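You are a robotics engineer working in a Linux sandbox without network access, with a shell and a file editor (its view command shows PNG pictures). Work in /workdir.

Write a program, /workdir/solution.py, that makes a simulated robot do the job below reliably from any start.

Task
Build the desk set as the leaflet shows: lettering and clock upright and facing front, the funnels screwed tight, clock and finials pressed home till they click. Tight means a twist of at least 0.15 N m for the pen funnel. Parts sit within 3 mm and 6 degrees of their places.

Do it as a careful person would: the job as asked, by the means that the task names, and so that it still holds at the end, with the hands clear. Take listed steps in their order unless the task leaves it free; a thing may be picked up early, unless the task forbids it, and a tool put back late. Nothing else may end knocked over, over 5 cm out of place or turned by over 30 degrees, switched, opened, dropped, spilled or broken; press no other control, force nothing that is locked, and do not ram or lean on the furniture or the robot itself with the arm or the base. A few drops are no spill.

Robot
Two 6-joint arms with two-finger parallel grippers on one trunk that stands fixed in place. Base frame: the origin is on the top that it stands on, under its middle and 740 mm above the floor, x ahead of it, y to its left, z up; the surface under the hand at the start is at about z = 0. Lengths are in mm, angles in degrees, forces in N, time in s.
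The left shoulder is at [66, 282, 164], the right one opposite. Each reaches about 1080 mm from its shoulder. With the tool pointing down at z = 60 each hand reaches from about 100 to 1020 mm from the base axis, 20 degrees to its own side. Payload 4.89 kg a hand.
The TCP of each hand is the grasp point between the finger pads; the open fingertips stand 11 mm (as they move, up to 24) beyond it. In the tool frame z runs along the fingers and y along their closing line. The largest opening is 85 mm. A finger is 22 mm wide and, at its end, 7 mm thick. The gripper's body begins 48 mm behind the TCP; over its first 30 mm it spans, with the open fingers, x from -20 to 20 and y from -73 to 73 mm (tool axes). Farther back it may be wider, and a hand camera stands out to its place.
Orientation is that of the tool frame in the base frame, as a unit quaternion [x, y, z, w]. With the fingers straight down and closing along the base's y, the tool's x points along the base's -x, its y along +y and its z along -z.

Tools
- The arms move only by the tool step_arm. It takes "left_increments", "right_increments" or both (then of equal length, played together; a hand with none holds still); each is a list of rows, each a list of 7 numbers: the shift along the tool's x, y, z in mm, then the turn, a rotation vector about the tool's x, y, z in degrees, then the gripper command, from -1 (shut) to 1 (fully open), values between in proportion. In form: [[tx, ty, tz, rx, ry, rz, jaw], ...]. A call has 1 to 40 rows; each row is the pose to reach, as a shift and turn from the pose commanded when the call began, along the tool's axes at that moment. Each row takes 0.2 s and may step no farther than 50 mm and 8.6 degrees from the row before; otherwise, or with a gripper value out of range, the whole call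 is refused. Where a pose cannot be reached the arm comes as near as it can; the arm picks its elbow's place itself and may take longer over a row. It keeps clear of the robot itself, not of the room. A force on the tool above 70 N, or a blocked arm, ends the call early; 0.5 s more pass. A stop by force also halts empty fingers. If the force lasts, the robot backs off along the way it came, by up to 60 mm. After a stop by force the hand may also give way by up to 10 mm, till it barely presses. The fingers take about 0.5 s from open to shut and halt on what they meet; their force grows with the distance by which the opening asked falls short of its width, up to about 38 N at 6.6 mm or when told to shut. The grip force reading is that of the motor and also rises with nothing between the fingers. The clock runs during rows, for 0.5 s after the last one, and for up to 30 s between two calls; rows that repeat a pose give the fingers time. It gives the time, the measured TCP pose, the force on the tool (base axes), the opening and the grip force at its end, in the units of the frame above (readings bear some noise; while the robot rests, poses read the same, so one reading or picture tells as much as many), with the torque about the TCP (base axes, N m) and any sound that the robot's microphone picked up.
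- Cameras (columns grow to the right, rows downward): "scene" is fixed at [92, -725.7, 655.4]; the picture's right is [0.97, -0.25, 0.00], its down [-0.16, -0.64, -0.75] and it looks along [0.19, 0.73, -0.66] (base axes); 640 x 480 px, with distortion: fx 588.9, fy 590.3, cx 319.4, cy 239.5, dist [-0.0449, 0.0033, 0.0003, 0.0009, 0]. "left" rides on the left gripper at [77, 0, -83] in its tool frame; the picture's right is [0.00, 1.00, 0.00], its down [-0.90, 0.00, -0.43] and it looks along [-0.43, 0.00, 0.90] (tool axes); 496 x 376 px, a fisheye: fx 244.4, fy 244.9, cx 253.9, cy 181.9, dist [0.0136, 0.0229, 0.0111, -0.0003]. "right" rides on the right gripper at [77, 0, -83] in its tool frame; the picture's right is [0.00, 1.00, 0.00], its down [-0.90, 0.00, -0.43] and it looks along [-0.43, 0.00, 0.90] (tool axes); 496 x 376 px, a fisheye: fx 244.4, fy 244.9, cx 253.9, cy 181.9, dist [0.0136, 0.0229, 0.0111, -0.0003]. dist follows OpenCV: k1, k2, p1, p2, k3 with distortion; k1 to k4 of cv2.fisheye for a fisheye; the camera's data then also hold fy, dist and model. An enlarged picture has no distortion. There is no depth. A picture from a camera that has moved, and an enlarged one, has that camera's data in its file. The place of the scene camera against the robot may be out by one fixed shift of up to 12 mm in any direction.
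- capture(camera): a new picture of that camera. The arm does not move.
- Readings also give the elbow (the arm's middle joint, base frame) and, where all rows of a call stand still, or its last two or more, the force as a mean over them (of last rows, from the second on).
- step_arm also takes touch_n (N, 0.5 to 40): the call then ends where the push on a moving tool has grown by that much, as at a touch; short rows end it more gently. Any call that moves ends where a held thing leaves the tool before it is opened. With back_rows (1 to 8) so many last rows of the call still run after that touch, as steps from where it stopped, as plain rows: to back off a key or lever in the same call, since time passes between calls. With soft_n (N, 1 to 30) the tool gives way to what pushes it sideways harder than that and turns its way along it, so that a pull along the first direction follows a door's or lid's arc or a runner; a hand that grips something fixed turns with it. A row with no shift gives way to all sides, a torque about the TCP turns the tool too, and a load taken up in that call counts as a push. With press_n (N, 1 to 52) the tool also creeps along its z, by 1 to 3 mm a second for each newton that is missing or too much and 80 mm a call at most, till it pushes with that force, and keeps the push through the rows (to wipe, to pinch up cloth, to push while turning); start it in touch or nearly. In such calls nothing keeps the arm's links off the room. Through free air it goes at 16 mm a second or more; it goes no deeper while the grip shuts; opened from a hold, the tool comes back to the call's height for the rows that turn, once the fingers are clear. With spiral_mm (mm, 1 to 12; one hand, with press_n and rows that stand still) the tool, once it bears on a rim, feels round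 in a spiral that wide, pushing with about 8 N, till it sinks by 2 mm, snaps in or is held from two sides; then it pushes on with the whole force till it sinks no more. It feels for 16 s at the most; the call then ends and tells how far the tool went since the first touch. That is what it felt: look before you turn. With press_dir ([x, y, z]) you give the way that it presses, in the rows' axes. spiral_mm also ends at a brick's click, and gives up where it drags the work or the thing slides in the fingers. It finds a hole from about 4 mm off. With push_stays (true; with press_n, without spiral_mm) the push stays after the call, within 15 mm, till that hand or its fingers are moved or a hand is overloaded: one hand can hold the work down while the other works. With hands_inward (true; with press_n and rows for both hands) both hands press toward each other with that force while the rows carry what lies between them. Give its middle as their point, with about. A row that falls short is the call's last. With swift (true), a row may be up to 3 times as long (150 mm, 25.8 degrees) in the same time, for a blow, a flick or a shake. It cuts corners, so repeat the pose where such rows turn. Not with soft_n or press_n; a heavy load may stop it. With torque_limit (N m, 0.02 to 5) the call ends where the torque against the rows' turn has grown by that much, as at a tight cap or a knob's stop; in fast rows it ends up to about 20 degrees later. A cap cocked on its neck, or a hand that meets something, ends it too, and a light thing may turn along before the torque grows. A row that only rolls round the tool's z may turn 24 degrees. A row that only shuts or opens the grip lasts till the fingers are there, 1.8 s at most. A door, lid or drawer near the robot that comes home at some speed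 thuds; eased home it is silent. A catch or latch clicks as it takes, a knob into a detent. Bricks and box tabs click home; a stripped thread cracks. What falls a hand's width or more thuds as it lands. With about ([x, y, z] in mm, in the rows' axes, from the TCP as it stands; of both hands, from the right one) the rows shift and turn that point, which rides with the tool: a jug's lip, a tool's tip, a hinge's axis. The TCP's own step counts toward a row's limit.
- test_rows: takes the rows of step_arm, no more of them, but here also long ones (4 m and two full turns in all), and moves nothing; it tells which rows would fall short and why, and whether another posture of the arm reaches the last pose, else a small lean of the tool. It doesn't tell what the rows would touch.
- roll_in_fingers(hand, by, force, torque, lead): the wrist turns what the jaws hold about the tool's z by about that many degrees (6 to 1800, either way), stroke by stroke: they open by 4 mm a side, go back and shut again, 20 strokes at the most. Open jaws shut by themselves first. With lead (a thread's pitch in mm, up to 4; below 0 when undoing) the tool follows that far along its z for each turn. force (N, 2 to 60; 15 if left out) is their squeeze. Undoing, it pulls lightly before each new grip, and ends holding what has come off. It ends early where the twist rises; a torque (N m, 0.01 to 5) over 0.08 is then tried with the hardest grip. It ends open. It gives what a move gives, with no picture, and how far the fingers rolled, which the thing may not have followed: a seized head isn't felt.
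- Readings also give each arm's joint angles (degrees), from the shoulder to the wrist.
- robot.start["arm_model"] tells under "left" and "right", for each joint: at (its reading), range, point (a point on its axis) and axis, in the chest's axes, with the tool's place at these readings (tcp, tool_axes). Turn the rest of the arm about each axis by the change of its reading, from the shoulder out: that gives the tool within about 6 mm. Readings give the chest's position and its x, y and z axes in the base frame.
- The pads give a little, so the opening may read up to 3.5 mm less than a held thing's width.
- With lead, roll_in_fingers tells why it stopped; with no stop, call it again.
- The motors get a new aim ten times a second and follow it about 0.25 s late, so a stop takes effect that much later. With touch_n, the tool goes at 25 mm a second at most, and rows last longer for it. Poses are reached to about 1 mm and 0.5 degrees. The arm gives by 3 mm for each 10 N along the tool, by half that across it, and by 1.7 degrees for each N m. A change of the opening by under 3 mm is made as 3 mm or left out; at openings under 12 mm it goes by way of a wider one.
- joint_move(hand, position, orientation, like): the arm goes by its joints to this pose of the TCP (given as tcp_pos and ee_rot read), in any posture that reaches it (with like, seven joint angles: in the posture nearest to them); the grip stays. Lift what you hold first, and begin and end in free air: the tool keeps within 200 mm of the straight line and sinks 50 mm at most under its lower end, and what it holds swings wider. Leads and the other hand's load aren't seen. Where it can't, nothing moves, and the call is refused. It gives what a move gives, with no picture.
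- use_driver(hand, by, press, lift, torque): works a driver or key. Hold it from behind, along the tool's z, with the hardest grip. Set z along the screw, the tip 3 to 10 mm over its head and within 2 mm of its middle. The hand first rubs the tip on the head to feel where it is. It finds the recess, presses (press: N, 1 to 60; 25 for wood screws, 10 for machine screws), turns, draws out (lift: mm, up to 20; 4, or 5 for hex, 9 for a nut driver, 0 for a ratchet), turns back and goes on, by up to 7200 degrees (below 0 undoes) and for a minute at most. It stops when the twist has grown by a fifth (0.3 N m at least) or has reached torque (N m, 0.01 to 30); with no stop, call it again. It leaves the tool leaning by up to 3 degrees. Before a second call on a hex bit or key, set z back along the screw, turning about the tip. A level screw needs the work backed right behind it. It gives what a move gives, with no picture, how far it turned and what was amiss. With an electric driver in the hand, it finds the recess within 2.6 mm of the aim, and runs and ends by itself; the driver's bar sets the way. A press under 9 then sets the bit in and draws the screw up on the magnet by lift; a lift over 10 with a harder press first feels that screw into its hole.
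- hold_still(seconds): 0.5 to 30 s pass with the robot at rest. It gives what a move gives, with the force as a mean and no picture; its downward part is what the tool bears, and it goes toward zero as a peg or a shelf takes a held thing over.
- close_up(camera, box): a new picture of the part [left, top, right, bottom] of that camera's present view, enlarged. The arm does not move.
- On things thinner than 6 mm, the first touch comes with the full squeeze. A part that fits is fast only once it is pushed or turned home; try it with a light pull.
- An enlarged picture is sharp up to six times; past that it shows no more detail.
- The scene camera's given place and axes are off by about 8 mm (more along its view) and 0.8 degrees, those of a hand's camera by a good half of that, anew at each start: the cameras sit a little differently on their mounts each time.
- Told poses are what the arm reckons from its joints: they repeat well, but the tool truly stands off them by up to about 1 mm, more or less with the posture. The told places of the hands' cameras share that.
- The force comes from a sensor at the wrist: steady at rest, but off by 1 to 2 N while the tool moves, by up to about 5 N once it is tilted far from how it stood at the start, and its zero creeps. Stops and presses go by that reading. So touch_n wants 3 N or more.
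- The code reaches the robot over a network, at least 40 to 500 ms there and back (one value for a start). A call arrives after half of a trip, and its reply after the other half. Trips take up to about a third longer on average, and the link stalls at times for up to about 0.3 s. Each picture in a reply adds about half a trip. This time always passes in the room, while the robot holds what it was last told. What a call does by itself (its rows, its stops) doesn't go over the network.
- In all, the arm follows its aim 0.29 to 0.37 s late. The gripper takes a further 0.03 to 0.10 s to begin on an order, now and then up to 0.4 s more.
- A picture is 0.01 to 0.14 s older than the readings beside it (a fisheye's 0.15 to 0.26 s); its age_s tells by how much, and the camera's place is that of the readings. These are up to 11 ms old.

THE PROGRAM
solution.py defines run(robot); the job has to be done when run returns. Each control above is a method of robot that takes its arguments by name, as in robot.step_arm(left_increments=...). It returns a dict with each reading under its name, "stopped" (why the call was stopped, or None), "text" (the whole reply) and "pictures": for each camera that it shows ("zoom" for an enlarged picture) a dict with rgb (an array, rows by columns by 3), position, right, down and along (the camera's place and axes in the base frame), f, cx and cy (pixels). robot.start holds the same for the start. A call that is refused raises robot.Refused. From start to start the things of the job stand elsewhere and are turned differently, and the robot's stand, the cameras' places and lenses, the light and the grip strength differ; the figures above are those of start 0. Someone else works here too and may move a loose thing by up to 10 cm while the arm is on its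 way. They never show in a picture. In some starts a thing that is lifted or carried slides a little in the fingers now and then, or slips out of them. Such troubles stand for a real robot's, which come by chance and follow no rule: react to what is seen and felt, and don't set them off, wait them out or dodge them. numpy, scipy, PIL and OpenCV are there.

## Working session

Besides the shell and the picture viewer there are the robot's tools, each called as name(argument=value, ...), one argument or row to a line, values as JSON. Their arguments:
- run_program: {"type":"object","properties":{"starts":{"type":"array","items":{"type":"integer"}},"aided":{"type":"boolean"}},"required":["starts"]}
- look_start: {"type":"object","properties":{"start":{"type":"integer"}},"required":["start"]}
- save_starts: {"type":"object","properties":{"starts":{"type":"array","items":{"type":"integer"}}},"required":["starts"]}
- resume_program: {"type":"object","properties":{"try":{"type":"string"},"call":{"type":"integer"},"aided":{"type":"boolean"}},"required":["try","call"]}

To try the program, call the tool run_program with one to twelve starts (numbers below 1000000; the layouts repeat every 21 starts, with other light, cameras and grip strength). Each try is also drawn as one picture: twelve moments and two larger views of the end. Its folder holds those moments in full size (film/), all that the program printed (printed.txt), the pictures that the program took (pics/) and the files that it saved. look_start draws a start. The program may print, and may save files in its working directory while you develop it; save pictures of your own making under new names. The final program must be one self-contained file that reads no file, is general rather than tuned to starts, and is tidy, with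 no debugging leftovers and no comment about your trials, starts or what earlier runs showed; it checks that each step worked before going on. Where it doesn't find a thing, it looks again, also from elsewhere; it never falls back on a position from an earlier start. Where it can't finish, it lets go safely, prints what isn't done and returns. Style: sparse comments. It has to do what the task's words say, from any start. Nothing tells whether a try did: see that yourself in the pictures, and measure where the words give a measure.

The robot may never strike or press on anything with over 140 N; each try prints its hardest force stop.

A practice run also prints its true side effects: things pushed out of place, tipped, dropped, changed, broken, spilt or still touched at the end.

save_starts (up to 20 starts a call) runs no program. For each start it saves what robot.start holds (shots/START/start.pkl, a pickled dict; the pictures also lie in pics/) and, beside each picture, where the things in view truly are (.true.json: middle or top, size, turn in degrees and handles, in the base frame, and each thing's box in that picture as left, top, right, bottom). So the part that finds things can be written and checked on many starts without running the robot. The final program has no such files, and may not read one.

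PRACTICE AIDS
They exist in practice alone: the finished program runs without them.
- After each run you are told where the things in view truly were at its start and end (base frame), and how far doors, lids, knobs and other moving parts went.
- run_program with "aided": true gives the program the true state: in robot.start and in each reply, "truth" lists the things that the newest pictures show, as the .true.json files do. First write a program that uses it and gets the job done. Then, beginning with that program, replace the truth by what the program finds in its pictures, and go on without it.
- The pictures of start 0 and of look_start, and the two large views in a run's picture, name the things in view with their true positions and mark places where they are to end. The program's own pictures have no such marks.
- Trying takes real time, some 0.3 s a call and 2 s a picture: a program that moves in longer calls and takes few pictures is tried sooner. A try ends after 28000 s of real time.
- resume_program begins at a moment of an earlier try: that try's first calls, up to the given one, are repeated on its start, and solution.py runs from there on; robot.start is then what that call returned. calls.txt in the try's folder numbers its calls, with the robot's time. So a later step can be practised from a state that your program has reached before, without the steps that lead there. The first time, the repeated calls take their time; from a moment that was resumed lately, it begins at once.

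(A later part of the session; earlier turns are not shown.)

```bash
cd /workdir; cat dev/p4_sight.py dev/p4_tfind.py
```

```text
# ---------------------------------------------------------------- fitting outlines

HIDDEN, OWN = 255, 16


def sketch(view, camera, T, pieces, sunk):
    """The pieces' outlines in a view, in drawing order, as (piece, corners in the room, corners in the picture)."""
    eye, drawn = apply(inv(T), camera[:3, 3]), []
    for piece in sorted(pieces, key=lambda p: (p.layer, -np.linalg.norm(p.middle - eye))):
        if piece.face is not None and unit(eye - piece.middle) @ piece.face < 0.04:
            continue
        points = apply(T, piece.points)
        if points[:, 2].max() > sunk:
            points[:, 2] = np.maximum(points[:, 2], sunk)
            uv = np.clip(view.project(points, camera), -6000, 6000)
            hull = cv2.convexHull(np.float32(uv), returnPoints=False)[:, 0]
            drawn.append((piece, points[hull], uv[hull]))
    return drawn


def paint(canvas, uv, value, origin=0):
    cv2.fillConvexPoly(canvas, np.int32(np.round((uv - origin) * 8)), int(value), cv2.LINE_8, 3)


def backdrop(view, thing, others):
    """The colours of other things behind this one, and where something stands before it."""
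    behind = np.zeros(view.rgb.shape[:2], np.uint8)
    before = np.zeros_like(behind) if thing and thing.holder is view.hand else view.fingers.copy()
    eye = view.camera[:3, 3]
    depth = np.linalg.norm(thing.middle - eye) if thing and not thing.kind.fixture else np.inf
    for other in others:
        if other is not thing and not other.kind.fixture and view.shows(other.middle_in(view), -300):
            nearer = np.linalg.norm(other.middle_in(view) - eye) < depth
            for piece, _, uv in sketch(view, view.camera, other.pose_in(view), other.kind.pieces, other.sunk):
                paint(*((before, uv, 1) if nearer else (behind, uv, piece.colour)))
    return behind, cv2.dilate(before, np.ones((5, 5), np.uint8))


def outline(view, camera, T, thing, scene):
    """Points on each piece's visible edges: in the room, in the picture, their normals, and if the colour ends there."""
    drawn = sketch(view, camera, T, thing.kind.pieces, thing.sunk)
    canvas, colours = scene[0].copy(), np.arange(256)
    for k, (piece, _, uv) in enumerate(drawn):
        paint(canvas, uv, OWN + k)
        colours[OWN + k] = piece.colour
    canvas[scene[1] > 0] = HIDDEN
    canvas = np.pad(canvas[4:-4, 4:-4], 4, constant_values=HIDDEN)
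    found = []
    for k, (piece, points, uv) in enumerate(drawn):
        sides = np.roll(uv, -1, 0) - uv
        ends = np.r_[0, np.cumsum(np.linalg.norm(sides, axis=1))]
        if ends[-1] < 12:
            continue
        count = int(np.clip(ends[-1] / 6, 16, 240))
        along = (np.arange(count) + 0.5) * ends[-1] / count
        side = np.searchsorted(ends, along) - 1
        share = ((along - ends[side]) / np.diff(ends)[side])[:, None]
        P = points[side] + share * (np.roll(points, -1, 0) - points)[side]
        at, normal = view.project(P, camera), unit(sides[side][:, ::-1] * [1, -1])
        normal *= np.sign(dot(normal, at - uv.mean(0)))
        inner, outer = (canvas[tuple(np.clip(np.round(at + s * normal).astype(int), 0, len(canvas) - 1).T[::-1])]
                        for s in (-1.4, 1.8))
        border = colours[outer] != piece.colour
        keep = (inner == OWN + k) & (outer < OWN + k) & (P[:, 2] > thing.sunk + 0.3)
        keep &= border | (piece.colour == PLAIN) | (piece.face is not None)
        if keep.any():
            found.append((piece, P[keep], at[keep], normal[keep], border[keep]))
    return found


def find_edges(view, piece, at, normal, border, reach):
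    """For each point, the way in pixels to the edge along its normal, and how surely it is that edge."""
    half = int(np.ceil(reach)) + 4
    steps = np.arange(-half, half + 1.0)
    u, v = np.float32(at.T[:, :, None] + normal.T[:, :, None] * steps)
    colour = cv2.remap(view.balanced, u, v, cv2.INTER_LINEAR, borderMode=cv2.BORDER_REPLICATE)
    slope = np.linalg.norm(colour[:, 4:-2] - colour[:, 2:-4], axis=2)
    sure = ramp(slope, 0.015, 0.06)
    if piece.colour != PLAIN or piece.against:
        like = cv2.remap(view.mask(piece.against or piece.colour), u, v, cv2.INTER_LINEAR, borderMode=cv2.BORDER_REPLICATE)
        like = like / (-255 if piece.against else 255)
        drop = np.maximum(like[:, :-6] - like[:, 6:], like[:, 1:-5] - like[:, 5:-1])
        sure = sure * np.where(border[:, None] | bool(piece.against), np.clip(2 * drop + 0.1, 0.02, 1), 1)
    score = np.sqrt(slope) * sure * np.exp(-0.7 * (steps[3:-3] / max(reach, 2)) ** 2)
    rows, best = np.arange(len(at)), np.clip(score.argmax(1), 1, score.shape[1] - 2)
    for _ in range(2):
        best = np.clip(best + np.argmax([slope[rows, best + d] for d in (-1, 0, 1)], 0) - 1, 1, score.shape[1] - 2)
    a, b, c = (slope[rows, best + d] for d in (-1, 0, 1))
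    return steps[3 + best] + np.clip(0.5 * (c - a) / np.maximum(2 * b - a - c, 1e-6), -1, 1), sure[rows, best]


def fit(thing, views, spread, others=(), reaches=(5, 3, 1.5, 0.8, 0.6), axes=np.eye(3), loose=0.25):
    """The pose that lays the thing's edges on those in the views, and the share of edges that were found.

    spread tells how far the pose may be from the thing's present one (three shifts and three turns about the axes).
    loose is how far each view but the last may be off. In each view the outline may also be a little fat or lean.
    """
    T, centre = thing.T.copy(), thing.kind.middle
    scenes = [backdrop(v, thing, others) for v in views]
    both = np.kron(np.eye(2), axes)
    give = np.array([[loose, loose, 0.12]] * (len(views) - 1) + [[0.05, 0.05, 0.12]])
    prior = np.diag(np.r_[np.zeros(6), give.ravel() ** -2.0])
    prior[:6, :6] = both @ np.diag(np.array(spread, float) ** -2) @ both.T
    slips, shares = np.zeros((len(views), 3)), []
    for reach in reaches:
        middle = apply(T, centre)
        H, shares = prior.copy(), []
        g = -prior @ np.r_[middle - thing.middle, rotvec(T @ inv(thing.T)), slips.ravel()]
        for k, view in enumerate(views):
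            across = np.linalg.svd(unit(middle - view.camera[:3, 3])[None])[2][1:]
            camera, scale = moved(view.camera, -slips[k, :2] @ across), view.scale(middle)
            rows = []
            for piece, P, at, normal, border in outline(view, camera, T, thing, scenes[k]):
                way, sure = find_edges(view, piece, at, normal, border, max(reach * scale, 2))
                m = np.c_[normal, -dot(normal, at - view.centre) / view.f] @ camera[:3, :3].T
                fat = np.full(len(P), 1.0 if piece.face is None else 0.0)
                error = way * apply(inv(camera), P)[:, 2] / view.f - fat * slips[k, 2]
                rows.append(np.c_[m, np.radians(np.cross(P - middle, m)), m @ across.T, fat, error, sure, 0 * fat + piece.trust])
            if not rows:
                continue
            rows = np.vstack(rows)
            J, (error, sure, trust) = rows[:, :9], rows[:, 9:].T
            noise = 0.07 + 0.35 / scale
            weight = trust * sure / (1 + (error / max(0.45 * reach, 2 * noise)) ** 2) * min(1, 25 / len(rows)) / noise ** 2
            own = np.r_[0:6, 6 + 3 * k:9 + 3 * k]
            H[np.ix_(own, own)] += J.T @ (J * weight[:, None])
            g[own] += J.T @ (weight * error)
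            shares.append(np.average((sure > 0.35) * (np.abs(error) < 0.2 + 1.3 / scale), weights=trust) * min(1, len(rows) / 12))
        step = np.linalg.solve(H, g)
        T = frame(middle + step[:3]) @ turn(step[3:6], 1) @ frame(-middle) @ T
        slips += step[6:].reshape(-1, 3)
    return T, float(np.mean(sorted(shares)[len(shares) // 3:])) if shares else 0.0


def stencil(view, thing, T, scene=None):
    """Weights that pick out the thing's main colour at this pose: their corner, the weights, and the colours drawn."""
    drawn = sketch(view, view.camera, T, thing.kind.pieces, thing.sunk)
    corners = np.vstack([uv for _, _, uv in drawn])
    rim = int(np.clip(2.0 * view.scale(T[:3, 3]), 2, 8))
    low = np.clip(corners.min(0) - rim - 2, 0, len(view.rgb)).astype(int)
    high = np.clip(corners.max(0) + rim + 3, 0, len(view.rgb)).astype(int)
    if np.prod(high - low) < 0.6 * np.prod(np.ptp(corners, axis=0)) + 20:
        return None
    window = np.s_[low[1]:high[1], low[0]:high[0]]
    canvas = np.zeros(high[::-1] - low[::-1], np.uint8) if scene is None else scene[0][window].copy()
    for piece, _, uv in drawn:
        paint(canvas, uv, OWN + piece.colour, low)
    key = thing.kind.colours[0]
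    whole = np.count_nonzero(canvas == OWN + key)
    if scene is not None:
        canvas[scene[1][window] > 0] = HIDDEN
    inside = canvas == OWN + key
    if np.count_nonzero(inside) < max(0.4 * whole, 8):
        return None
    border = cv2.dilate(np.uint8(inside), np.ones((2 * rim + 1,) * 2, np.uint8)).astype(bool)
    border &= (canvas % OWN != key) & (canvas != HIDDEN) & (canvas != OWN + PLAIN)
    return window, np.float32(inside / inside.sum() - border / max(border.sum(), 1)) / 255, canvas


def cover(view, thing, T, scene=None):
    """How well the thing's colours at this pose fill their places in the view and end there; None if it is out of sight."""
    found = stencil(view, thing, T, scene)
    if found is None:
        return None
    window, weights, canvas = found
    key, second = thing.kind.colours
    score = float(np.sum(view.mask(key)[window] * weights))
    if second and np.any(canvas == OWN + second):
        score *= 0.3 + 0.7 * ramp(view.mask(second)[window][canvas == OWN + second].mean(), 30, 170)
    return score


def marks_seen(thing, T, views, others):
    """How clearly the views show the thing's flat marks where this pose puts them."""
    total = 0.0
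    for view in views:
        scale = view.scale(thing.middle)
        for piece, _, at, normal, border in outline(view, view.camera, T, thing, backdrop(view, thing, others)):
            if piece.face is not None:
                way, sure = find_edges(view, piece, at, normal, border, 2)
                found = sure * (np.abs(way) < 1.2 + 0.2 * scale)
                total += piece.trust * min(scale, 3) * (found.mean() - 0.4) * min(1, len(at) / 12)
    return total


def calibrate(hand, base, views):
    """Finds where the hand's camera truly sits from its views of the base's sockets; returns the base's pose."""
    corners = np.vstack([p.points for p in FRAMES[::2]])
    seen = []
    for view in views:
        marks = Thing(SOCKETS, base.T)
        marks.T = fit(marks, [view], (9, 9, 5, 0.3, 0.3, 2), reaches=(10, 8, 5, 3, 1.5))[0]
        T, share = fit(marks, [view], (5, 5, 5, 2, 2, 2), reaches=(1.5, 1, 0.6, 0.6))
        if share > 0.6:
            seen.append((view, view.project(apply(T, corners))))
    if len(seen) < 4:
        raise Trouble(f'the {hand.name} camera does not see the sockets well enough')
    spread = np.r_[50, 50, 0.7, 0.15, 0.15, 10, 4, 4, 4, 0.5, 0.5, 0.5, np.tile([0.15, 0.15, 0.15, 0.06, 0.06, 0.06], len(seen))]
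    level = upright(base.T[:3, 3] * [1, 1, 0], yaw_of(base.T))

    def errors(x):
        points, lens = apply(level @ twist(x[:6]), corners), LENS @ twist(x[6:12])
        return np.concatenate([x / spread] + [(v.project(points, v.tool @ twist(off) @ lens) - uv).ravel() / 0.12
                                              for (v, uv), off in zip(seen, x[12:].reshape(-1, 6))])

    x = least_squares(errors, np.zeros(len(spread)), max_nfev=12).x
    hand.lens = LENS @ twist(x[6:12])
    return level @ twist(x[:6])


# ---------------------------------------------------------------- finding things

CELL, MARGIN = 4.0, 50
PLAN = np.stack(np.meshgrid(np.arange(-56, 700, CELL), np.arange(-720, 720, CELL), [0.0], indexing='ij'), -1)[:, :, 0]
LEVEL = (8, 8, 1, 0.3, 0.3, 6)
WIDE = (14, 10, 7, 5, 3, 2, 1.5)


def from_above(views, layer, z):
    """The mean over all views of one of their layers, laid out on the plan at height z."""
    total, seen = np.zeros((2,) + PLAN.shape[:2], np.float32)
    for view in views:
        uv = np.float32(view.project(PLAN + z * Z))
        weight = cv2.remap(np.float32(view.fingers == 0), uv, None, cv2.INTER_NEAREST)
        total += weight * cv2.remap(np.float32(layer(view)), uv, None, cv2.INTER_LINEAR)
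        seen += weight
    return total / np.maximum(seen, 1)


def oblongs(plan, half_x, half_y, count):
    """The places and turns at which the plan holds an oblong of this size, best first."""
    steps = np.arange(-36, 37) * CELL
    around = np.stack(np.meshgrid(steps, steps, [0.0], indexing='ij'), -1)[:, :, 0]
    scores = []
    for yaw in range(0, 180, 5):
        out = (np.abs(apply(turn(Z, -yaw), around)[..., :2]) - (half_x, half_y)).max(-1)
        inside, border = out < 0, (out > 2) & (out < 16)
        scores.append(cv2.filter2D(plan, -1, np.float32(inside / inside.sum() - border / border.sum()), borderType=cv2.BORDER_CONSTANT))
    yaws, best, found = 5 * np.argmax(scores, 0), np.max(scores, 0) / 255, []
    for _ in range(count):
        at = np.unravel_index(best.argmax(), best.shape)
        found.append((float(best[at]), upright(PLAN[at], yaws[at])))
        best[(np.abs(apply(inv(found[-1][1]), PLAN)[..., :2]) < (half_x + 45, half_y + 45)).all(-1)] = -1
    return found


def best_views(views, point, count):
    def worth(view):
        return view.scale(point) * unit(view.camera[:3, 3] - point)[2] * (0.2 + view.shows(point, 60))

    return sorted([v for v in views if v.shows(point, 8)], key=worth)[-count:]


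def agreement(thing, views, scenes=None):
    """The mean cover in the views that show the thing, without the worst third."""
    scores = [cover(v, thing, thing.T, scenes and scenes[v]) for v in best_views(views, thing.middle, 6)]
    scores = sorted(s for s in scores if s is not None)
    return float(np.mean(scores[len(scores) // 3:])) * (1 if len(scores) > 1 or len(views) < 2 else 0.75) if scores else 0.0


def laid_on(thing, views, spread=LEVEL, reaches=WIDE, others=()):
    """Fits the thing to survey views; returns the share of its edges that were found."""
    chosen = best_views(views, thing.middle, 4)
    if not chosen:
        return 0.0
    thing.T, share = fit(thing, chosen, spread, others, reaches, loose=1.0)
    if thing.kind.fixture:
        thing.T = upright(thing.T[:3, 3] * [1, 1, 0], yaw_of(thing.T))
    return share


def find_base(views):
    score, T = oblongs(from_above(views, lambda v: v.mask(GREEN), 18), 120, 58, 1)[0]
    if score < 0.3:
        return None
    ways = [Thing(BASE, T @ turn(Z, a)) for a in (0, 180)]
    for base in ways:
        laid_on(base, views)
    marks = [fit(Thing(SOCKETS, b.T), best_views(views, b.middle, 4), LEVEL, reaches=(6, 4, 3, 2, 1), loose=3)[1] for b in ways]
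    return ways[int(np.argmax(marks))]


def find_leaflet(views, base):
    plan = from_above(views, lambda v: v.mask(GREEN), 42)
    plan[(np.abs(apply(inv(base.T), PLAN)[..., :2]) < (150, 90)).all(-1)] = 0
    best = 0.35, None
    for _, T in oblongs(plan, 69, 17, 3):
        T = T @ turn(Z, 180 * (T[:3, 1] @ T[:3, 3] < 0))
        leaflet = Thing(LEAFLET, T @ frame(-LEAFLET.middle * [1, 1, 0]))
        best = max(best, (laid_on(leaflet, views) * min(1, 2 * agreement(leaflet, views)), leaflet), key=lambda b: b[0])
    return best[1]


def rack_load(rack, views):
    """The parts that stand in the rack's holes, each with its score."""
    homes = [(PILLAR, (x, -75, 22)) for x in (-28, 28)] + [(PEN, (x, 75, 6)) for x in (-28, 28)]
    load = [Thing(kind, rack.T @ frame(at), RACK_TOP, rack) for kind, at in homes]
    for thing in load:
        lean = 3 if thing.kind is PEN else 0.3
        laid_on(thing, views, (5, 5, 0.3, lean, lean, 0.3), WIDE[1:])
    return [(agreement(thing, views), thing) for thing in load]


def find_stands(views):
    """The rack with its load, the board and the neighbours' racks: all are slate blocks of much the same size."""
    stands, found = [], []
    for score, T in oblongs(from_above(views, lambda v: v.mask(SLATE), 24), 55, 100, 6):
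        if score > 0.27 and np.linalg.norm(T[:3, 3]) > 90:
            rack, board = Thing(RACK, T), Thing(BOARD, T)
            shares = [laid_on(stand, views) * score for stand in (rack, board)]
            loads = [rack_load(Thing(RACK, rack.T @ turn(Z, a)), views) for a in (0, 180)]
            load = max(loads, key=lambda scored: sum(s for s, _ in scored))
            stands.append(dict(T=T, rack=np.mean([s for s, _ in load]), load=load, board=shares[1], thing=board))
    stands.sort(key=lambda stand: stand['rack'])
    if stands and stands[-1]['rack'] > 0.3:
        load = stands.pop()['load']
        rack = load[0][1].seat
        found += [rack, Thing(SIGN, rack.T @ shift(z=24), RACK_TOP, rack)] + [thing for score, thing in load if score > 0.3]
    stands.sort(key=lambda stand: stand['board'])
    if stands and stands[-1]['board'] > 0.3:
        found.append(stands.pop()['thing'])
    for x, y, _ in (stand['T'][:3, 3] for stand in stands):
        found.append(Thing(NEXT_DOOR, shift(x, y) @ np.diag([1, np.sign(y), 1, 1])))
    return found


def support(things, point):
    """The height of what lies under a point, and the fixture that it belongs to."""
    for thing in things:
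        if thing.kind in (BASE, RACK, BOARD):
            T, half = thing.blocks()[0]
            if np.all(np.abs(apply(inv(T), point)[:2]) < half[:2] + 2):
                return 2 * half[2], thing
    return 0.0, None


def guesses_at(kind, view, uv, things):
    """Ways in which a thing of this kind may rest so that its middle shows at this pixel."""
    for level in (0.0, BOARD_TOP, TOP, RACK_TOP):
        for rest in kind.rests:
            middle = view.on_level(uv, level + apply(rest, kind.middle)[2])
            if any(support(things, middle + reach * heading(a))[0] == level for reach, a in ((0, 0), *zip([18] * 4, (0, 90, 180, 270)))):
                spun = kind.round and abs(rest[2, 2]) > 0.99
                for yaw in (0,) if spun else range(0, 360 if kind.round else 180, 20 if kind.radius < 40 else 12):
                    yield upright(np.r_[middle[:2], level], yaw) @ rest


def centred(view, like, thing, T, scene):
    """Slides the pose level to where it covers its colour best; returns the cover and the pose."""
    found = stencil(view, thing, T, scene)
    if found is None:
        return 0.0, T
    middle = apply(T, thing.kind.middle)
    reach = int(min(min(thing.kind.radius, 20) * 0.6 * view.scale(middle), MARGIN))
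    window = tuple(slice(side.start + MARGIN - reach, side.stop + MARGIN + reach) for side in found[0])
    _, score, _, best = cv2.minMaxLoc(cv2.matchTemplate(like[window], found[1], cv2.TM_CCORR))
    return score, moved(T, view.on_level(view.project(middle) + best - reach, middle[2]) - middle)


def barred(things, point):
    """Whether no part of the set can be at this point."""
    blocks = [b for t in things if t.kind in (LEAFLET, NEXT_DOOR) for b in t.blocks()] + TRUNK
    inside = np.all((point > PLAN[0, 0] - 10)[:2] & (point < PLAN[-1, -1])[:2])
    return not inside or block_gap(blocks, np.r_[point, 0.0][None]) < 2


def candidates(kind, views, things):
    """Things of this kind that the views may show besides the known ones, each with its score."""
    scenes = {view: backdrop(view, None, things) for view in views}
    likes = {view: view.mask(kind.colours[0]) * (scenes[view][1] == 0) for view in views}
    size = np.prod(np.sort(kind.high - kind.low)[1:])
    patches = []
    for view in views:
        like = cv2.morphologyEx(np.uint8(likes[view] > 110), cv2.MORPH_CLOSE, np.ones((3, 3)))
        _, _, stats, centres = cv2.connectedComponentsWithStats(like)
        for (*_, area), uv in zip(stats[1:], centres[1:]):
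            point, steep = view.on_level(uv, 15), -view.rays(uv)[2]
            if steep > 0.5 and 0.08 < area / view.scale(point) ** 2 / size < 3 and not barred(things, point):
                patches.append((steep * view.scale(point) * (0.3 + view.shows(point, 30)), view, uv))
    found, probe = [], Thing(kind, np.eye(4))
    for _, view, uv in sorted(patches, key=lambda p: -p[0]):
        if sum(np.linalg.norm(view.project(t.middle) - uv) < 0.4 * kind.radius * view.scale(t.middle) for _, t in found) > 2:
            continue
        like = np.pad(np.float32(likes[view]), MARGIN)
        tried = sorted((centred(view, like, probe, T, scenes[view]) for T in guesses_at(kind, view, uv, things)), key=lambda g: -g[0])
        scored = [(agreement(t, views, scenes), t) for t in (Thing(kind, T) for score, T in tried[:8] if score > 0.3)]
        for score, thing in sorted(scored, key=lambda s: -s[0])[:2]:
            if score > 0.2:
                flat = np.abs(thing.T[2, :3]).max() > 0.9999
                share = laid_on(thing, views, (4, 4, 1, 1, 1, 10) if flat else (4, 4, 3, 8, 8, 10), (4, 3, 2, 1.5, 1), things)
                found.append((agreement(thing, views, scenes) * (0.5 + 0.5 * share), thing))
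    return found


def find_parts(wanted, views, things):
    """Finds as many of the wanted kinds (a list, with repeats) as the views show."""
    wanted, found = list(wanted), []
    scored = [c for kind in dict.fromkeys(wanted) for c in candidates(kind, views, things)]
    for score, thing in sorted(scored, key=lambda c: -c[0]):
        taken = block_gap([b for t in found for b in t.blocks()], np.r_[thing.middle, 0.0][None]) < 3
        if score > 0.3 and thing.kind in wanted and not taken and not barred(things, thing.middle):
            thing.seat = support(things, thing.middle)[1]
            wanted.remove(thing.kind)
            found.append(thing)
    return found


def settle(thing, things):
    """Sets a pose that is nearly a plain rest exactly so; of a lying round thing it turns the x axis upward."""
    kind, middle = thing.kind, thing.middle
    R = thing.T[:3, :3]
    if kind.round and abs(R[2, 2]) < 0.95:
        y = unit(np.cross(R[:, 2], Z))
        R = np.c_[np.cross(y, R[:, 2]), y, R[:, 2]]
    thing.T = frame(middle - R @ kind.middle, R)
    level = support(things, middle)[0]
    for rest, twin in itertools.product(kind.rests[:3 if kind is CASE else 2 - (kind is ROSETTE)], kind.twins):
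        up = R @ (rest @ twin)[2, :3]
        height = level + apply(rest, kind.middle)[2]
        if angle_between(up, Z) < 5 and abs(middle[2] - height) < 2.5:
            R = turn(unit(np.cross(up, Z)), angle_between(up, Z))[:3, :3] @ R
            thing.T = frame(np.r_[middle[:2], height] - R @ kind.middle, R)
            return True
    return False


def orient_board(things):
    """The board's short pegs are at the finials' end."""
    for board in [t for t in things if t.kind is BOARD]:
        ends = [apply(inv(board.T), t.middle)[1] * (1 if t.kind is FUNNEL else -1) for t in things
                if t.kind in (FINIAL, FUNNEL) and support(things, t.middle)[1] is board]
        board.T = board.T @ turn(Z, 180 * (sum(ends) < 0))
```

```bash
cd /workdir; cat dev/p5_space.py dev/p6_plan.py
```

```text
# ---------------------------------------------------------------- keeping clear

PARKS = [np.array([a, -38, 100, 62, 90, 0], float) for a in (-20, 20, 60, 95, -60)]
BODY_GAP, TRUNK_GAP, ARM_GAP = 25.0, 13.0, 28.0
LEVERS = np.array([9, 9, 7, 5, 4.5, 1.8])
TRAVEL_GAP = 15.0
UNSEEN = [block((-300, -900, 0), (430, 900, 160)), block((430, -900, 0), (900, 900, 270))]


def arm_beads(hand, q):
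    gripper = np.vstack([PALM, finger_beads(OPEN)[::6]])
    return np.concatenate([hand.arm.links(q), carried(hand.arm.pose(q), gripper)], -2)


class Space:
    """Judges stacks of poses of one hand against the room, the trunk and both arms."""

    def __init__(self, hand, blocks, others):
        self.arm, self.blocks, self.others = hand.arm, blocks, others

    def gaps(self, q, T, width, load):
        links, palm, near = self.arm.links(q), carried(T, PALM), finger_beads(width)
        near = carried(T, near if load is None else np.vstack([near, load]))
        room = np.minimum(block_gap(self.blocks, near) - 0.4,
                          block_gap(self.blocks, np.concatenate([palm, links[:, 15:]], 1)) - 6)
        gripper = np.concatenate([palm, near[:, near[0, :, 3] > 5][:, ::2]], 1)
        moving = np.concatenate([gripper, links[:, 6:]], 1)
        own = [block_gap(TRUNK, moving) - TRUNK_GAP,
               gap_between(np.concatenate([gripper, links[:, WRIST]], 1), links[:, UPPER]) - BODY_GAP,
               gap_between(gripper, links[:, FORE]) - BODY_GAP,
               np.max([gap_between(moving, other) for other in self.others], 0) - ARM_GAP]
        return room, np.min(own, 0)

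    def slack(self, poses, width, load=None):
        """The spare distance at each pose; below zero a pose is not to be used."""
        T = np.reshape(poses, (-1, 4, 4))
        q = self.arm.joints(T)
        least = np.full(len(T), -99.0)
        reached = np.flatnonzero(~np.isnan(q[:, 0]))
        for k in range(0, len(reached), 200):
            some = reached[k:k + 200]
            least[some] = np.minimum(*self.gaps(q[some], T[some], width, load))
        return least.reshape(np.shape(poses)[:-2])

    def swing(self, qa, qb, step):
        return np.linspace(qa, qb, int(np.linalg.norm((qb - qa) * LEVERS) / step) + 2)

    def route(self, start, goal, width, load=None):
        """A clear way from start to goal as a list of poses, or None. It rises first if it leads far."""
        ends = np.array([start, goal])
        q_ends = self.arm.joints(ends)
        if np.isnan(q_ends).any():
            return None
        room_ends, own_ends = self.gaps(q_ends, ends, width, load)

        def clear(q):
            if np.isnan(q).any():
                return False
            away = np.linalg.norm((q[:, None] - q_ends) * LEVERS, axis=2)
            room, own = self.gaps(q, self.arm.pose(q), width, load)
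            wanted = np.minimum(np.minimum(room_ends, 3) - 1 + 0.06 * away, TRAVEL_GAP).min(1)
            return np.all(room >= wanted) and np.all(own >= np.minimum(own_ends - 2 + 0.03 * away, 0).min(1))

        def joined(qa, qb):
            return clear(self.swing(qa, qb, 25))

        def raised(T, height):
            q = self.arm.joints(np.array([T] + line(T, moved(T, Z * max(0, height - T[2, 3])), 20)))
            return list(q[::2]) + [q[-1]] if clear(q) else None

        span = np.linalg.norm((q_ends[0] - q_ends[1]) * LEVERS)
        stops = None
        for height in (0, 150, 210, 270, 340) if span < 330 else (210, 270, 150, 340, 0):
            out, back = raised(start, height), raised(goal, height)
            if out and back and joined(out[-1], back[-1]):
                stops = out + back[::-1]
                break
        if stops is None:
            out, back = (next(filter(None, (raised(T, h) for h in (270, 210, 150))), [q]) for T, q in zip(ends, q_ends))
            middle = search(out[-1], back[-1], joined)
            if middle is None:
                return None
            stops = out + middle + back[::-1]
        fine = np.concatenate([self.arm.pose(self.swing(a, b, 8)) for a, b in zip(stops, stops[1:])])
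        way = [start]
        for here, ahead in zip(fine, fine[1:]):
            if len(line(way[-1], ahead, 46)) > 1:
                way.append(here)
        return way[1:] + [goal]


def search(qa, qb, joined):
    """Stops between two postures, found by growing a tree from each; None if the trees don't meet."""
    draw = np.random.default_rng(0)
    trees = [[qa]], [[qb]]

    def nearest(tree, q):
        return min(tree, key=lambda branch: np.linalg.norm((branch[-1] - q) * LEVERS))

    for k in range(500):
        aim = qa + (qb - qa) * draw.random() + draw.normal(0, [25, 22, 25, 30, 18, 50]) + [0, -5, -12, -15, 0, 0]
        aim = np.clip(aim, JOINT_RANGE[:, 0] + 3, JOINT_RANGE[:, 1] - 3)
        branch = nearest(trees[k % 2], aim)
        q = branch[-1] + (aim - branch[-1]) * min(1, draw.uniform(60, 400) / np.linalg.norm((aim - branch[-1]) * LEVERS))
        if not joined(branch[-1], q):
            continue
        trees[k % 2].append(branch + [q])
        other = nearest(trees[1 - k % 2], q)
        if joined(q, other[-1]):
            path = (branch + [q] + other[::-1])[::1 - 2 * (k % 2)]
            stops = [path.pop(0)]
            while path:
                skip = next(i for i in range(len(path) - 1, -1, -1) if i == 0 or joined(stops[-1], path[i]))
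                stops, path = stops + [path[skip]], path[skip + 1:]
            return stops
    return None


class Cell:
    """Both hands and what is known to stand round them."""

    def __init__(self, robot):
        self.robot = robot
        self.hands = [Hand(robot, 'left'), Hand(robot, 'right')]
        self.base, self.things, self.fixed = None, [], UNSEEN

    def other(self, hand):
        return self.hands[hand is self.hands[0]]

    def space(self, hand, without=(), others=None):
        """With others left out, the idle arm may take whichever parking pose suits."""
        skip = list(without) + [h.held.thing for h in self.hands if h.held]
        blocks = [TABLE] + self.fixed + [b for t in self.things if t not in skip for b in t.blocks()]
        idle = self.other(hand)
        return Space(hand, blocks, [arm_beads(idle, q) for q in (PARKS[::2] + PARKS[3:4] if others is None else others)])

    def drive(self, hand, goal, width=None):
        """Takes the hand to the goal while the other one stays; False if no way is found."""
        load = hand.held.beads() if hand.held else None
        span = hand.held.width if hand.held else hand.asked if width is None else width
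        way = self.space(hand, others=[self.other(hand).q]).route(hand.T, goal, span, load)
        if way is None:
            return False
        why = hand.play(way, width)
        if why:
            raise Trouble(f'the {hand.name} hand was stopped on its way: {why}')
        return True

    def travel(self, hand, goal, width=None, then=()):
        """Takes the hand to the goal, first parking the other arm clear of it and of the poses that follow."""
        idle = self.other(hand)
        postures = hand.arm.joints(np.array([goal, *then]))
        if np.isnan(postures).any():
            raise Trouble('a pose is out of reach')
        mine = arm_beads(hand, postures).reshape(-1, 4)

        def room(q):
            return min(gap_between(mine, arm_beads(idle, q)), 70)

        if idle.T[2, 3] > 400 and room(idle.q) >= min(50, max(map(room, PARKS)) - 3) and self.drive(hand, goal, width):
            return
        for again in (False, True):
            for q in sorted(PARKS, key=room, reverse=True)[:3]:
                if room(q) > ARM_GAP - 3 and self.drive(idle, idle.arm.pose(q)) and self.drive(hand, goal, width):
                    return
            if not again:
                any(self.drive(hand, hand.arm.pose(q)) for q in PARKS[:2])
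        raise Trouble(f'no clear way for the {hand.name} hand')


# ---------------------------------------------------------------- choosing hands and grips

class Place:
    """Where a part belongs on the base, on which earlier parts it rests, and how deep it goes in along its way."""

    def __init__(self, kind, pose, depth, hosts=(), way=-Z, sunk=TOP):
        self.kind, self.pose, self.depth, self.hosts, self.way, self.sunk = kind, pose, depth, hosts, way, sunk
        self.standoff = depth + (STANDOFF if way[2] else 8)
        self.thing, self.done = None, False

    def goal(self, base):
        """The part's pose as its hosts stand now."""
        if len(self.hosts) == 2:
            a, b = (apply(host.thing.T, (5, 0, 52)) for host in self.hosts)
            return upright((a + b) / 2 - self.depth * Z, np.degrees(np.arctan2(*(b - a)[1::-1])))
        if self.hosts:
            host = self.hosts[0]
            mouth = apply(inv(host.pose), self.pose[:3, 3] - self.depth * self.way)
            if self.kind.round and self.way[2]:
                return moved(base.T @ self.pose, apply(host.thing.T, mouth) - apply(base.T @ host.pose, mouth))
            return host.thing.T @ inv(host.pose) @ self.pose
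        return base.T @ self.pose


def places():
    """The leaflet's steps, in their order."""
    foot = TOP - SOCKET_DEPTH
    case = Place(CASE, shift(*CASE_AT, foot), SOCKET_DEPTH)
    clock = Place(CLOCK, case.pose @ shift(0, -3.5, 60) @ turn(X, 90), 7.5, [case], Y)
    pillars = [Place(PILLAR, upright((*at, foot), 180 * (at[0] > 0)), SOCKET_DEPTH) for at in PILLARS_AT]
    sign = Place(SIGN, shift(0, PILLARS_AT[0][1], foot + 18), 34, pillars)
    finials = [Place(FINIAL, pillar.pose @ shift(z=52), 6, [pillar]) for pillar in pillars]
    rosettes = [Place(ROSETTE, shift(*at, TOP), STUD_TOP - TOP) for at in STUDS_AT]
    funnels = [Place(FUNNEL, shift(*at, TOP + 9), STUD_TOP - TOP - 9) for at in STUDS_AT]
    pens = [Place(PEN, funnel.pose @ shift(z=12), 48, [funnel], sunk=TOP + 69) for funnel in funnels]
    return [case, clock, *pillars, sign, *finials, *rosettes, *funnels, *pens]


class Load:
    def __init__(self, thing, pose, width):
        self.thing, self.pose, self.width = thing, pose, width

    def beads(self):
        return carried(self.pose, self.thing.kind.beads)


class Move:
    """One carry: to the part's place (spun about its own axis), or else to a resting pose on the table."""

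    def __init__(self, hand, grip, spare, spin=np.eye(4), rest=None):
        self.hand, self.grip, self.spare, self.spin, self.rest = hand, grip, spare, spin, rest


SPARES, RELEASE, STANDOFF, APPROACH, RETREAT = (16, 9), 9, 30, 55, 25


def shifted(poses, offsets):
    """Each pose with each of the offsets added to its position."""
    poses = np.repeat(poses[:, None], len(offsets), 1)
    poses[..., :3, 3] += offsets
    return poses


def effort(space, tools, width, spare, out, back=RETREAT):
    """How awkward it is to take or leave a part at each tool pose; infinite where it can't be done."""
    cost = np.full(len(tools), np.inf)
    some = np.flatnonzero(space.slack(tools, width + spare) > 0)
    if len(some):
        backs = space.slack(tools[some, None] @ np.array([shift(z=-d) for d in (10, back / 2, back)]), min(width + spare, OPEN))
        lifts = space.slack(shifted(tools[some], np.outer((0, 0.5, 1), out)), width)
        q = space.arm.joints(tools[some])
        limit = np.minimum(q - JOINT_RANGE[:, 0], JOINT_RANGE[:, 1] - q).min(1)
        strain = np.maximum(0, 14 - backs[:, -1]) + np.maximum(0, 20 - limit) / 2
        cost[some] = np.where(np.minimum(backs.min(1), lifts.min(1)) > 0, strain, np.inf)
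    return cost


def way_out(thing):
    """The lift that frees a part from where it stands."""
    if thing.sunk > thing.T[2, 3]:
        return thing.T[:3, 2] * (thing.sunk - thing.T[2, 3] + STANDOFF)
    return Z * (STANDOFF + 10)


def takes(space, thing, grips):
    """The grips by which a hand can take the thing, as (cost, grip, spare opening)."""
    best = {}
    for width, (k, spare) in itertools.product({g.width for g in grips}, enumerate(SPARES)):
        some = [g for g in grips if g.width == width and g not in best and (thing.T @ g.tool)[2, 2] < -0.3]
        if some:
            costs = effort(space, thing.T @ np.array([g.tool for g in some]), width, spare, way_out(thing), APPROACH)
            best.update({g: (cost + g.cost + 6 * k, g, spare) for cost, g in zip(costs, some) if cost < np.inf})
    return list(best.values())


def fittings(space, place, base):
    """For each grip with which a hand can fit the part: the costs and the spins about the part's axis."""
    goal, out = place.goal(base), -base.T[:3, :3] @ place.way * place.standoff
    spins = np.array([turn(Z, a) for a in ANY_ROLL] if place.kind.round and place.way[2] else [np.eye(4)])
    found, alike = {}, {}
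    for grip in place.kind.grips:
        roll = turn(Z, yaw_of(grip.tool @ turn(Z, 90))) if len(spins) > 1 else np.eye(4)
        key = np.round(inv(roll) @ grip.tool, 2).tobytes().replace(np.float64(-0.0).tobytes(), np.float64(0).tobytes())
        if key not in alike:
            alike[key] = effort(space, goal @ spins @ inv(roll) @ grip.tool, grip.width, RELEASE, out)
        if alike[key].min() < np.inf:
            found[grip] = alike[key], spins @ inv(roll)
    return found


def free_spots(cell, thing):
    """Bare places on the table, the roomiest near the thing first."""
    spots = np.array([(x, y, 20.0, 0) for x in range(130, 520, 26) for y in range(-420, 421, 26)])
    blocks = TRUNK + [b for t in cell.things if t is not thing for b in t.blocks()] + [rod(110, 0, 200, *h.arm.foot[:2] * h.arm.mirror[:2]) for h in cell.hands]
    room = block_gap(blocks, spots[:, None], 90.0) - thing.kind.radius / 2
    order = np.argsort(0.12 * np.linalg.norm(spots[:, :2] - thing.middle[:2], axis=1) - room)
    chosen = []
    for spot in spots[order][room[order] > 22, :3] * [1, 1, 0]:
        if all(np.linalg.norm(spot - other) > 45 for other in chosen):
            chosen.append(spot)
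    return chosen[:14]


def can_lay(rest, grip):
    tool = rest @ grip.tool
    return tool[2, 2] < -0.3 and block_gap([TABLE], carried(tool, PALM)) > 6.5 and \
        block_gap([TABLE], carried(tool, finger_beads(grip.width))) > 0.45


def plan(cell, thing, place, shunned=(), prefer=None):
    """The next carry that brings the thing to its place or nearer to that, with its cost; None if there is none."""
    kind = thing.kind
    spaces = {hand: cell.space(hand, [thing]) for hand in cell.hands}
    fits = {hand: fittings(space, place, cell.base) for hand, space in spaces.items()}

    def swing(hand, A, B):
        return np.linalg.norm((hand.arm.joints(A) - hand.arm.joints(B)) * LEVERS, axis=-1) / 150

    def dislike(hand, grip):
        return 40 * shunned.count((hand, grip)) + 12 * (prefer not in (None, hand))

    def direct(part):
        moves = []
        for hand in cell.hands:
            for cost, grip, spare in takes(spaces[hand], part, list(fits[hand])):
                costs, spins = fits[hand][grip]
                costs = costs + np.nan_to_num(swing(hand, part.T @ grip.tool, place.goal(cell.base) @ spins @ grip.tool))
                cost += dislike(hand, grip) * (part is thing) + np.linalg.norm(part.middle - hand.arm.foot * hand.arm.mirror) / 200
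                moves.append((cost + costs.min(), Move(hand, grip, spare, spins[costs.argmin()])))
        return min(moves, key=lambda m: m[0], default=(np.inf, None))

    def turnable(part):
        slanting = [g for g in kind.turning + kind.grips if can_lay(np.eye(4), g)]
        return min([cost for hand in cell.hands for cost, _, _ in takes(spaces[hand], part, slanting)], default=np.inf), None

    best = direct(thing)
    if best[0] < 45:
        return best
    holds = [(hand, *take) for hand in cell.hands for take in takes(spaces[hand], thing, kind.turning + kind.grips)]
    holds.sort(key=lambda hold: hold[1] + dislike(hold[0], hold[2]))
    ready = [rest for rest in kind.rests if rest[2, 2] > 0.999] or kind.rests
    lying = [rest for rest in kind.rests if abs(rest[2, 2]) < 0.1][:1]
    for rests, onward in (ready, direct), (lying, turnable):
        for spot in free_spots(cell, thing) if rests else ():
            poses = np.array([upright(spot, yaw) @ rests[0] for yaw in range(0, 360, 20)])
            ways = []
            for hand, cost, grip, spare in [hold for hold in holds if can_lay(rests[0], hold[2])][:6]:
                costs = effort(spaces[hand], poses @ grip.tool, grip.width, RELEASE, STANDOFF * Z)
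                costs += cost + dislike(hand, grip) + np.nan_to_num(swing(hand, thing.T @ grip.tool, poses @ grip.tool))
                ways += [(c, k, Move(hand, grip, spare, rest=poses[k])) for k, c in enumerate(costs) if c < np.inf]
            after = {}
            for cost, k, move in sorted(ways, key=lambda w: w[0]):
                if k not in after and len(after) < (2 if kind.round and kind is not CLOCK and onward is direct else 9):
                    after[k] = onward(Thing(kind, poses[k]))[0]
                    best = min(best, (cost + after[k], move), key=lambda b: b[0])
            if best[0] < 35:
                break
        if best[1]:
            return best[0] + (50 if onward is direct else 100), best[1]
    return best
```

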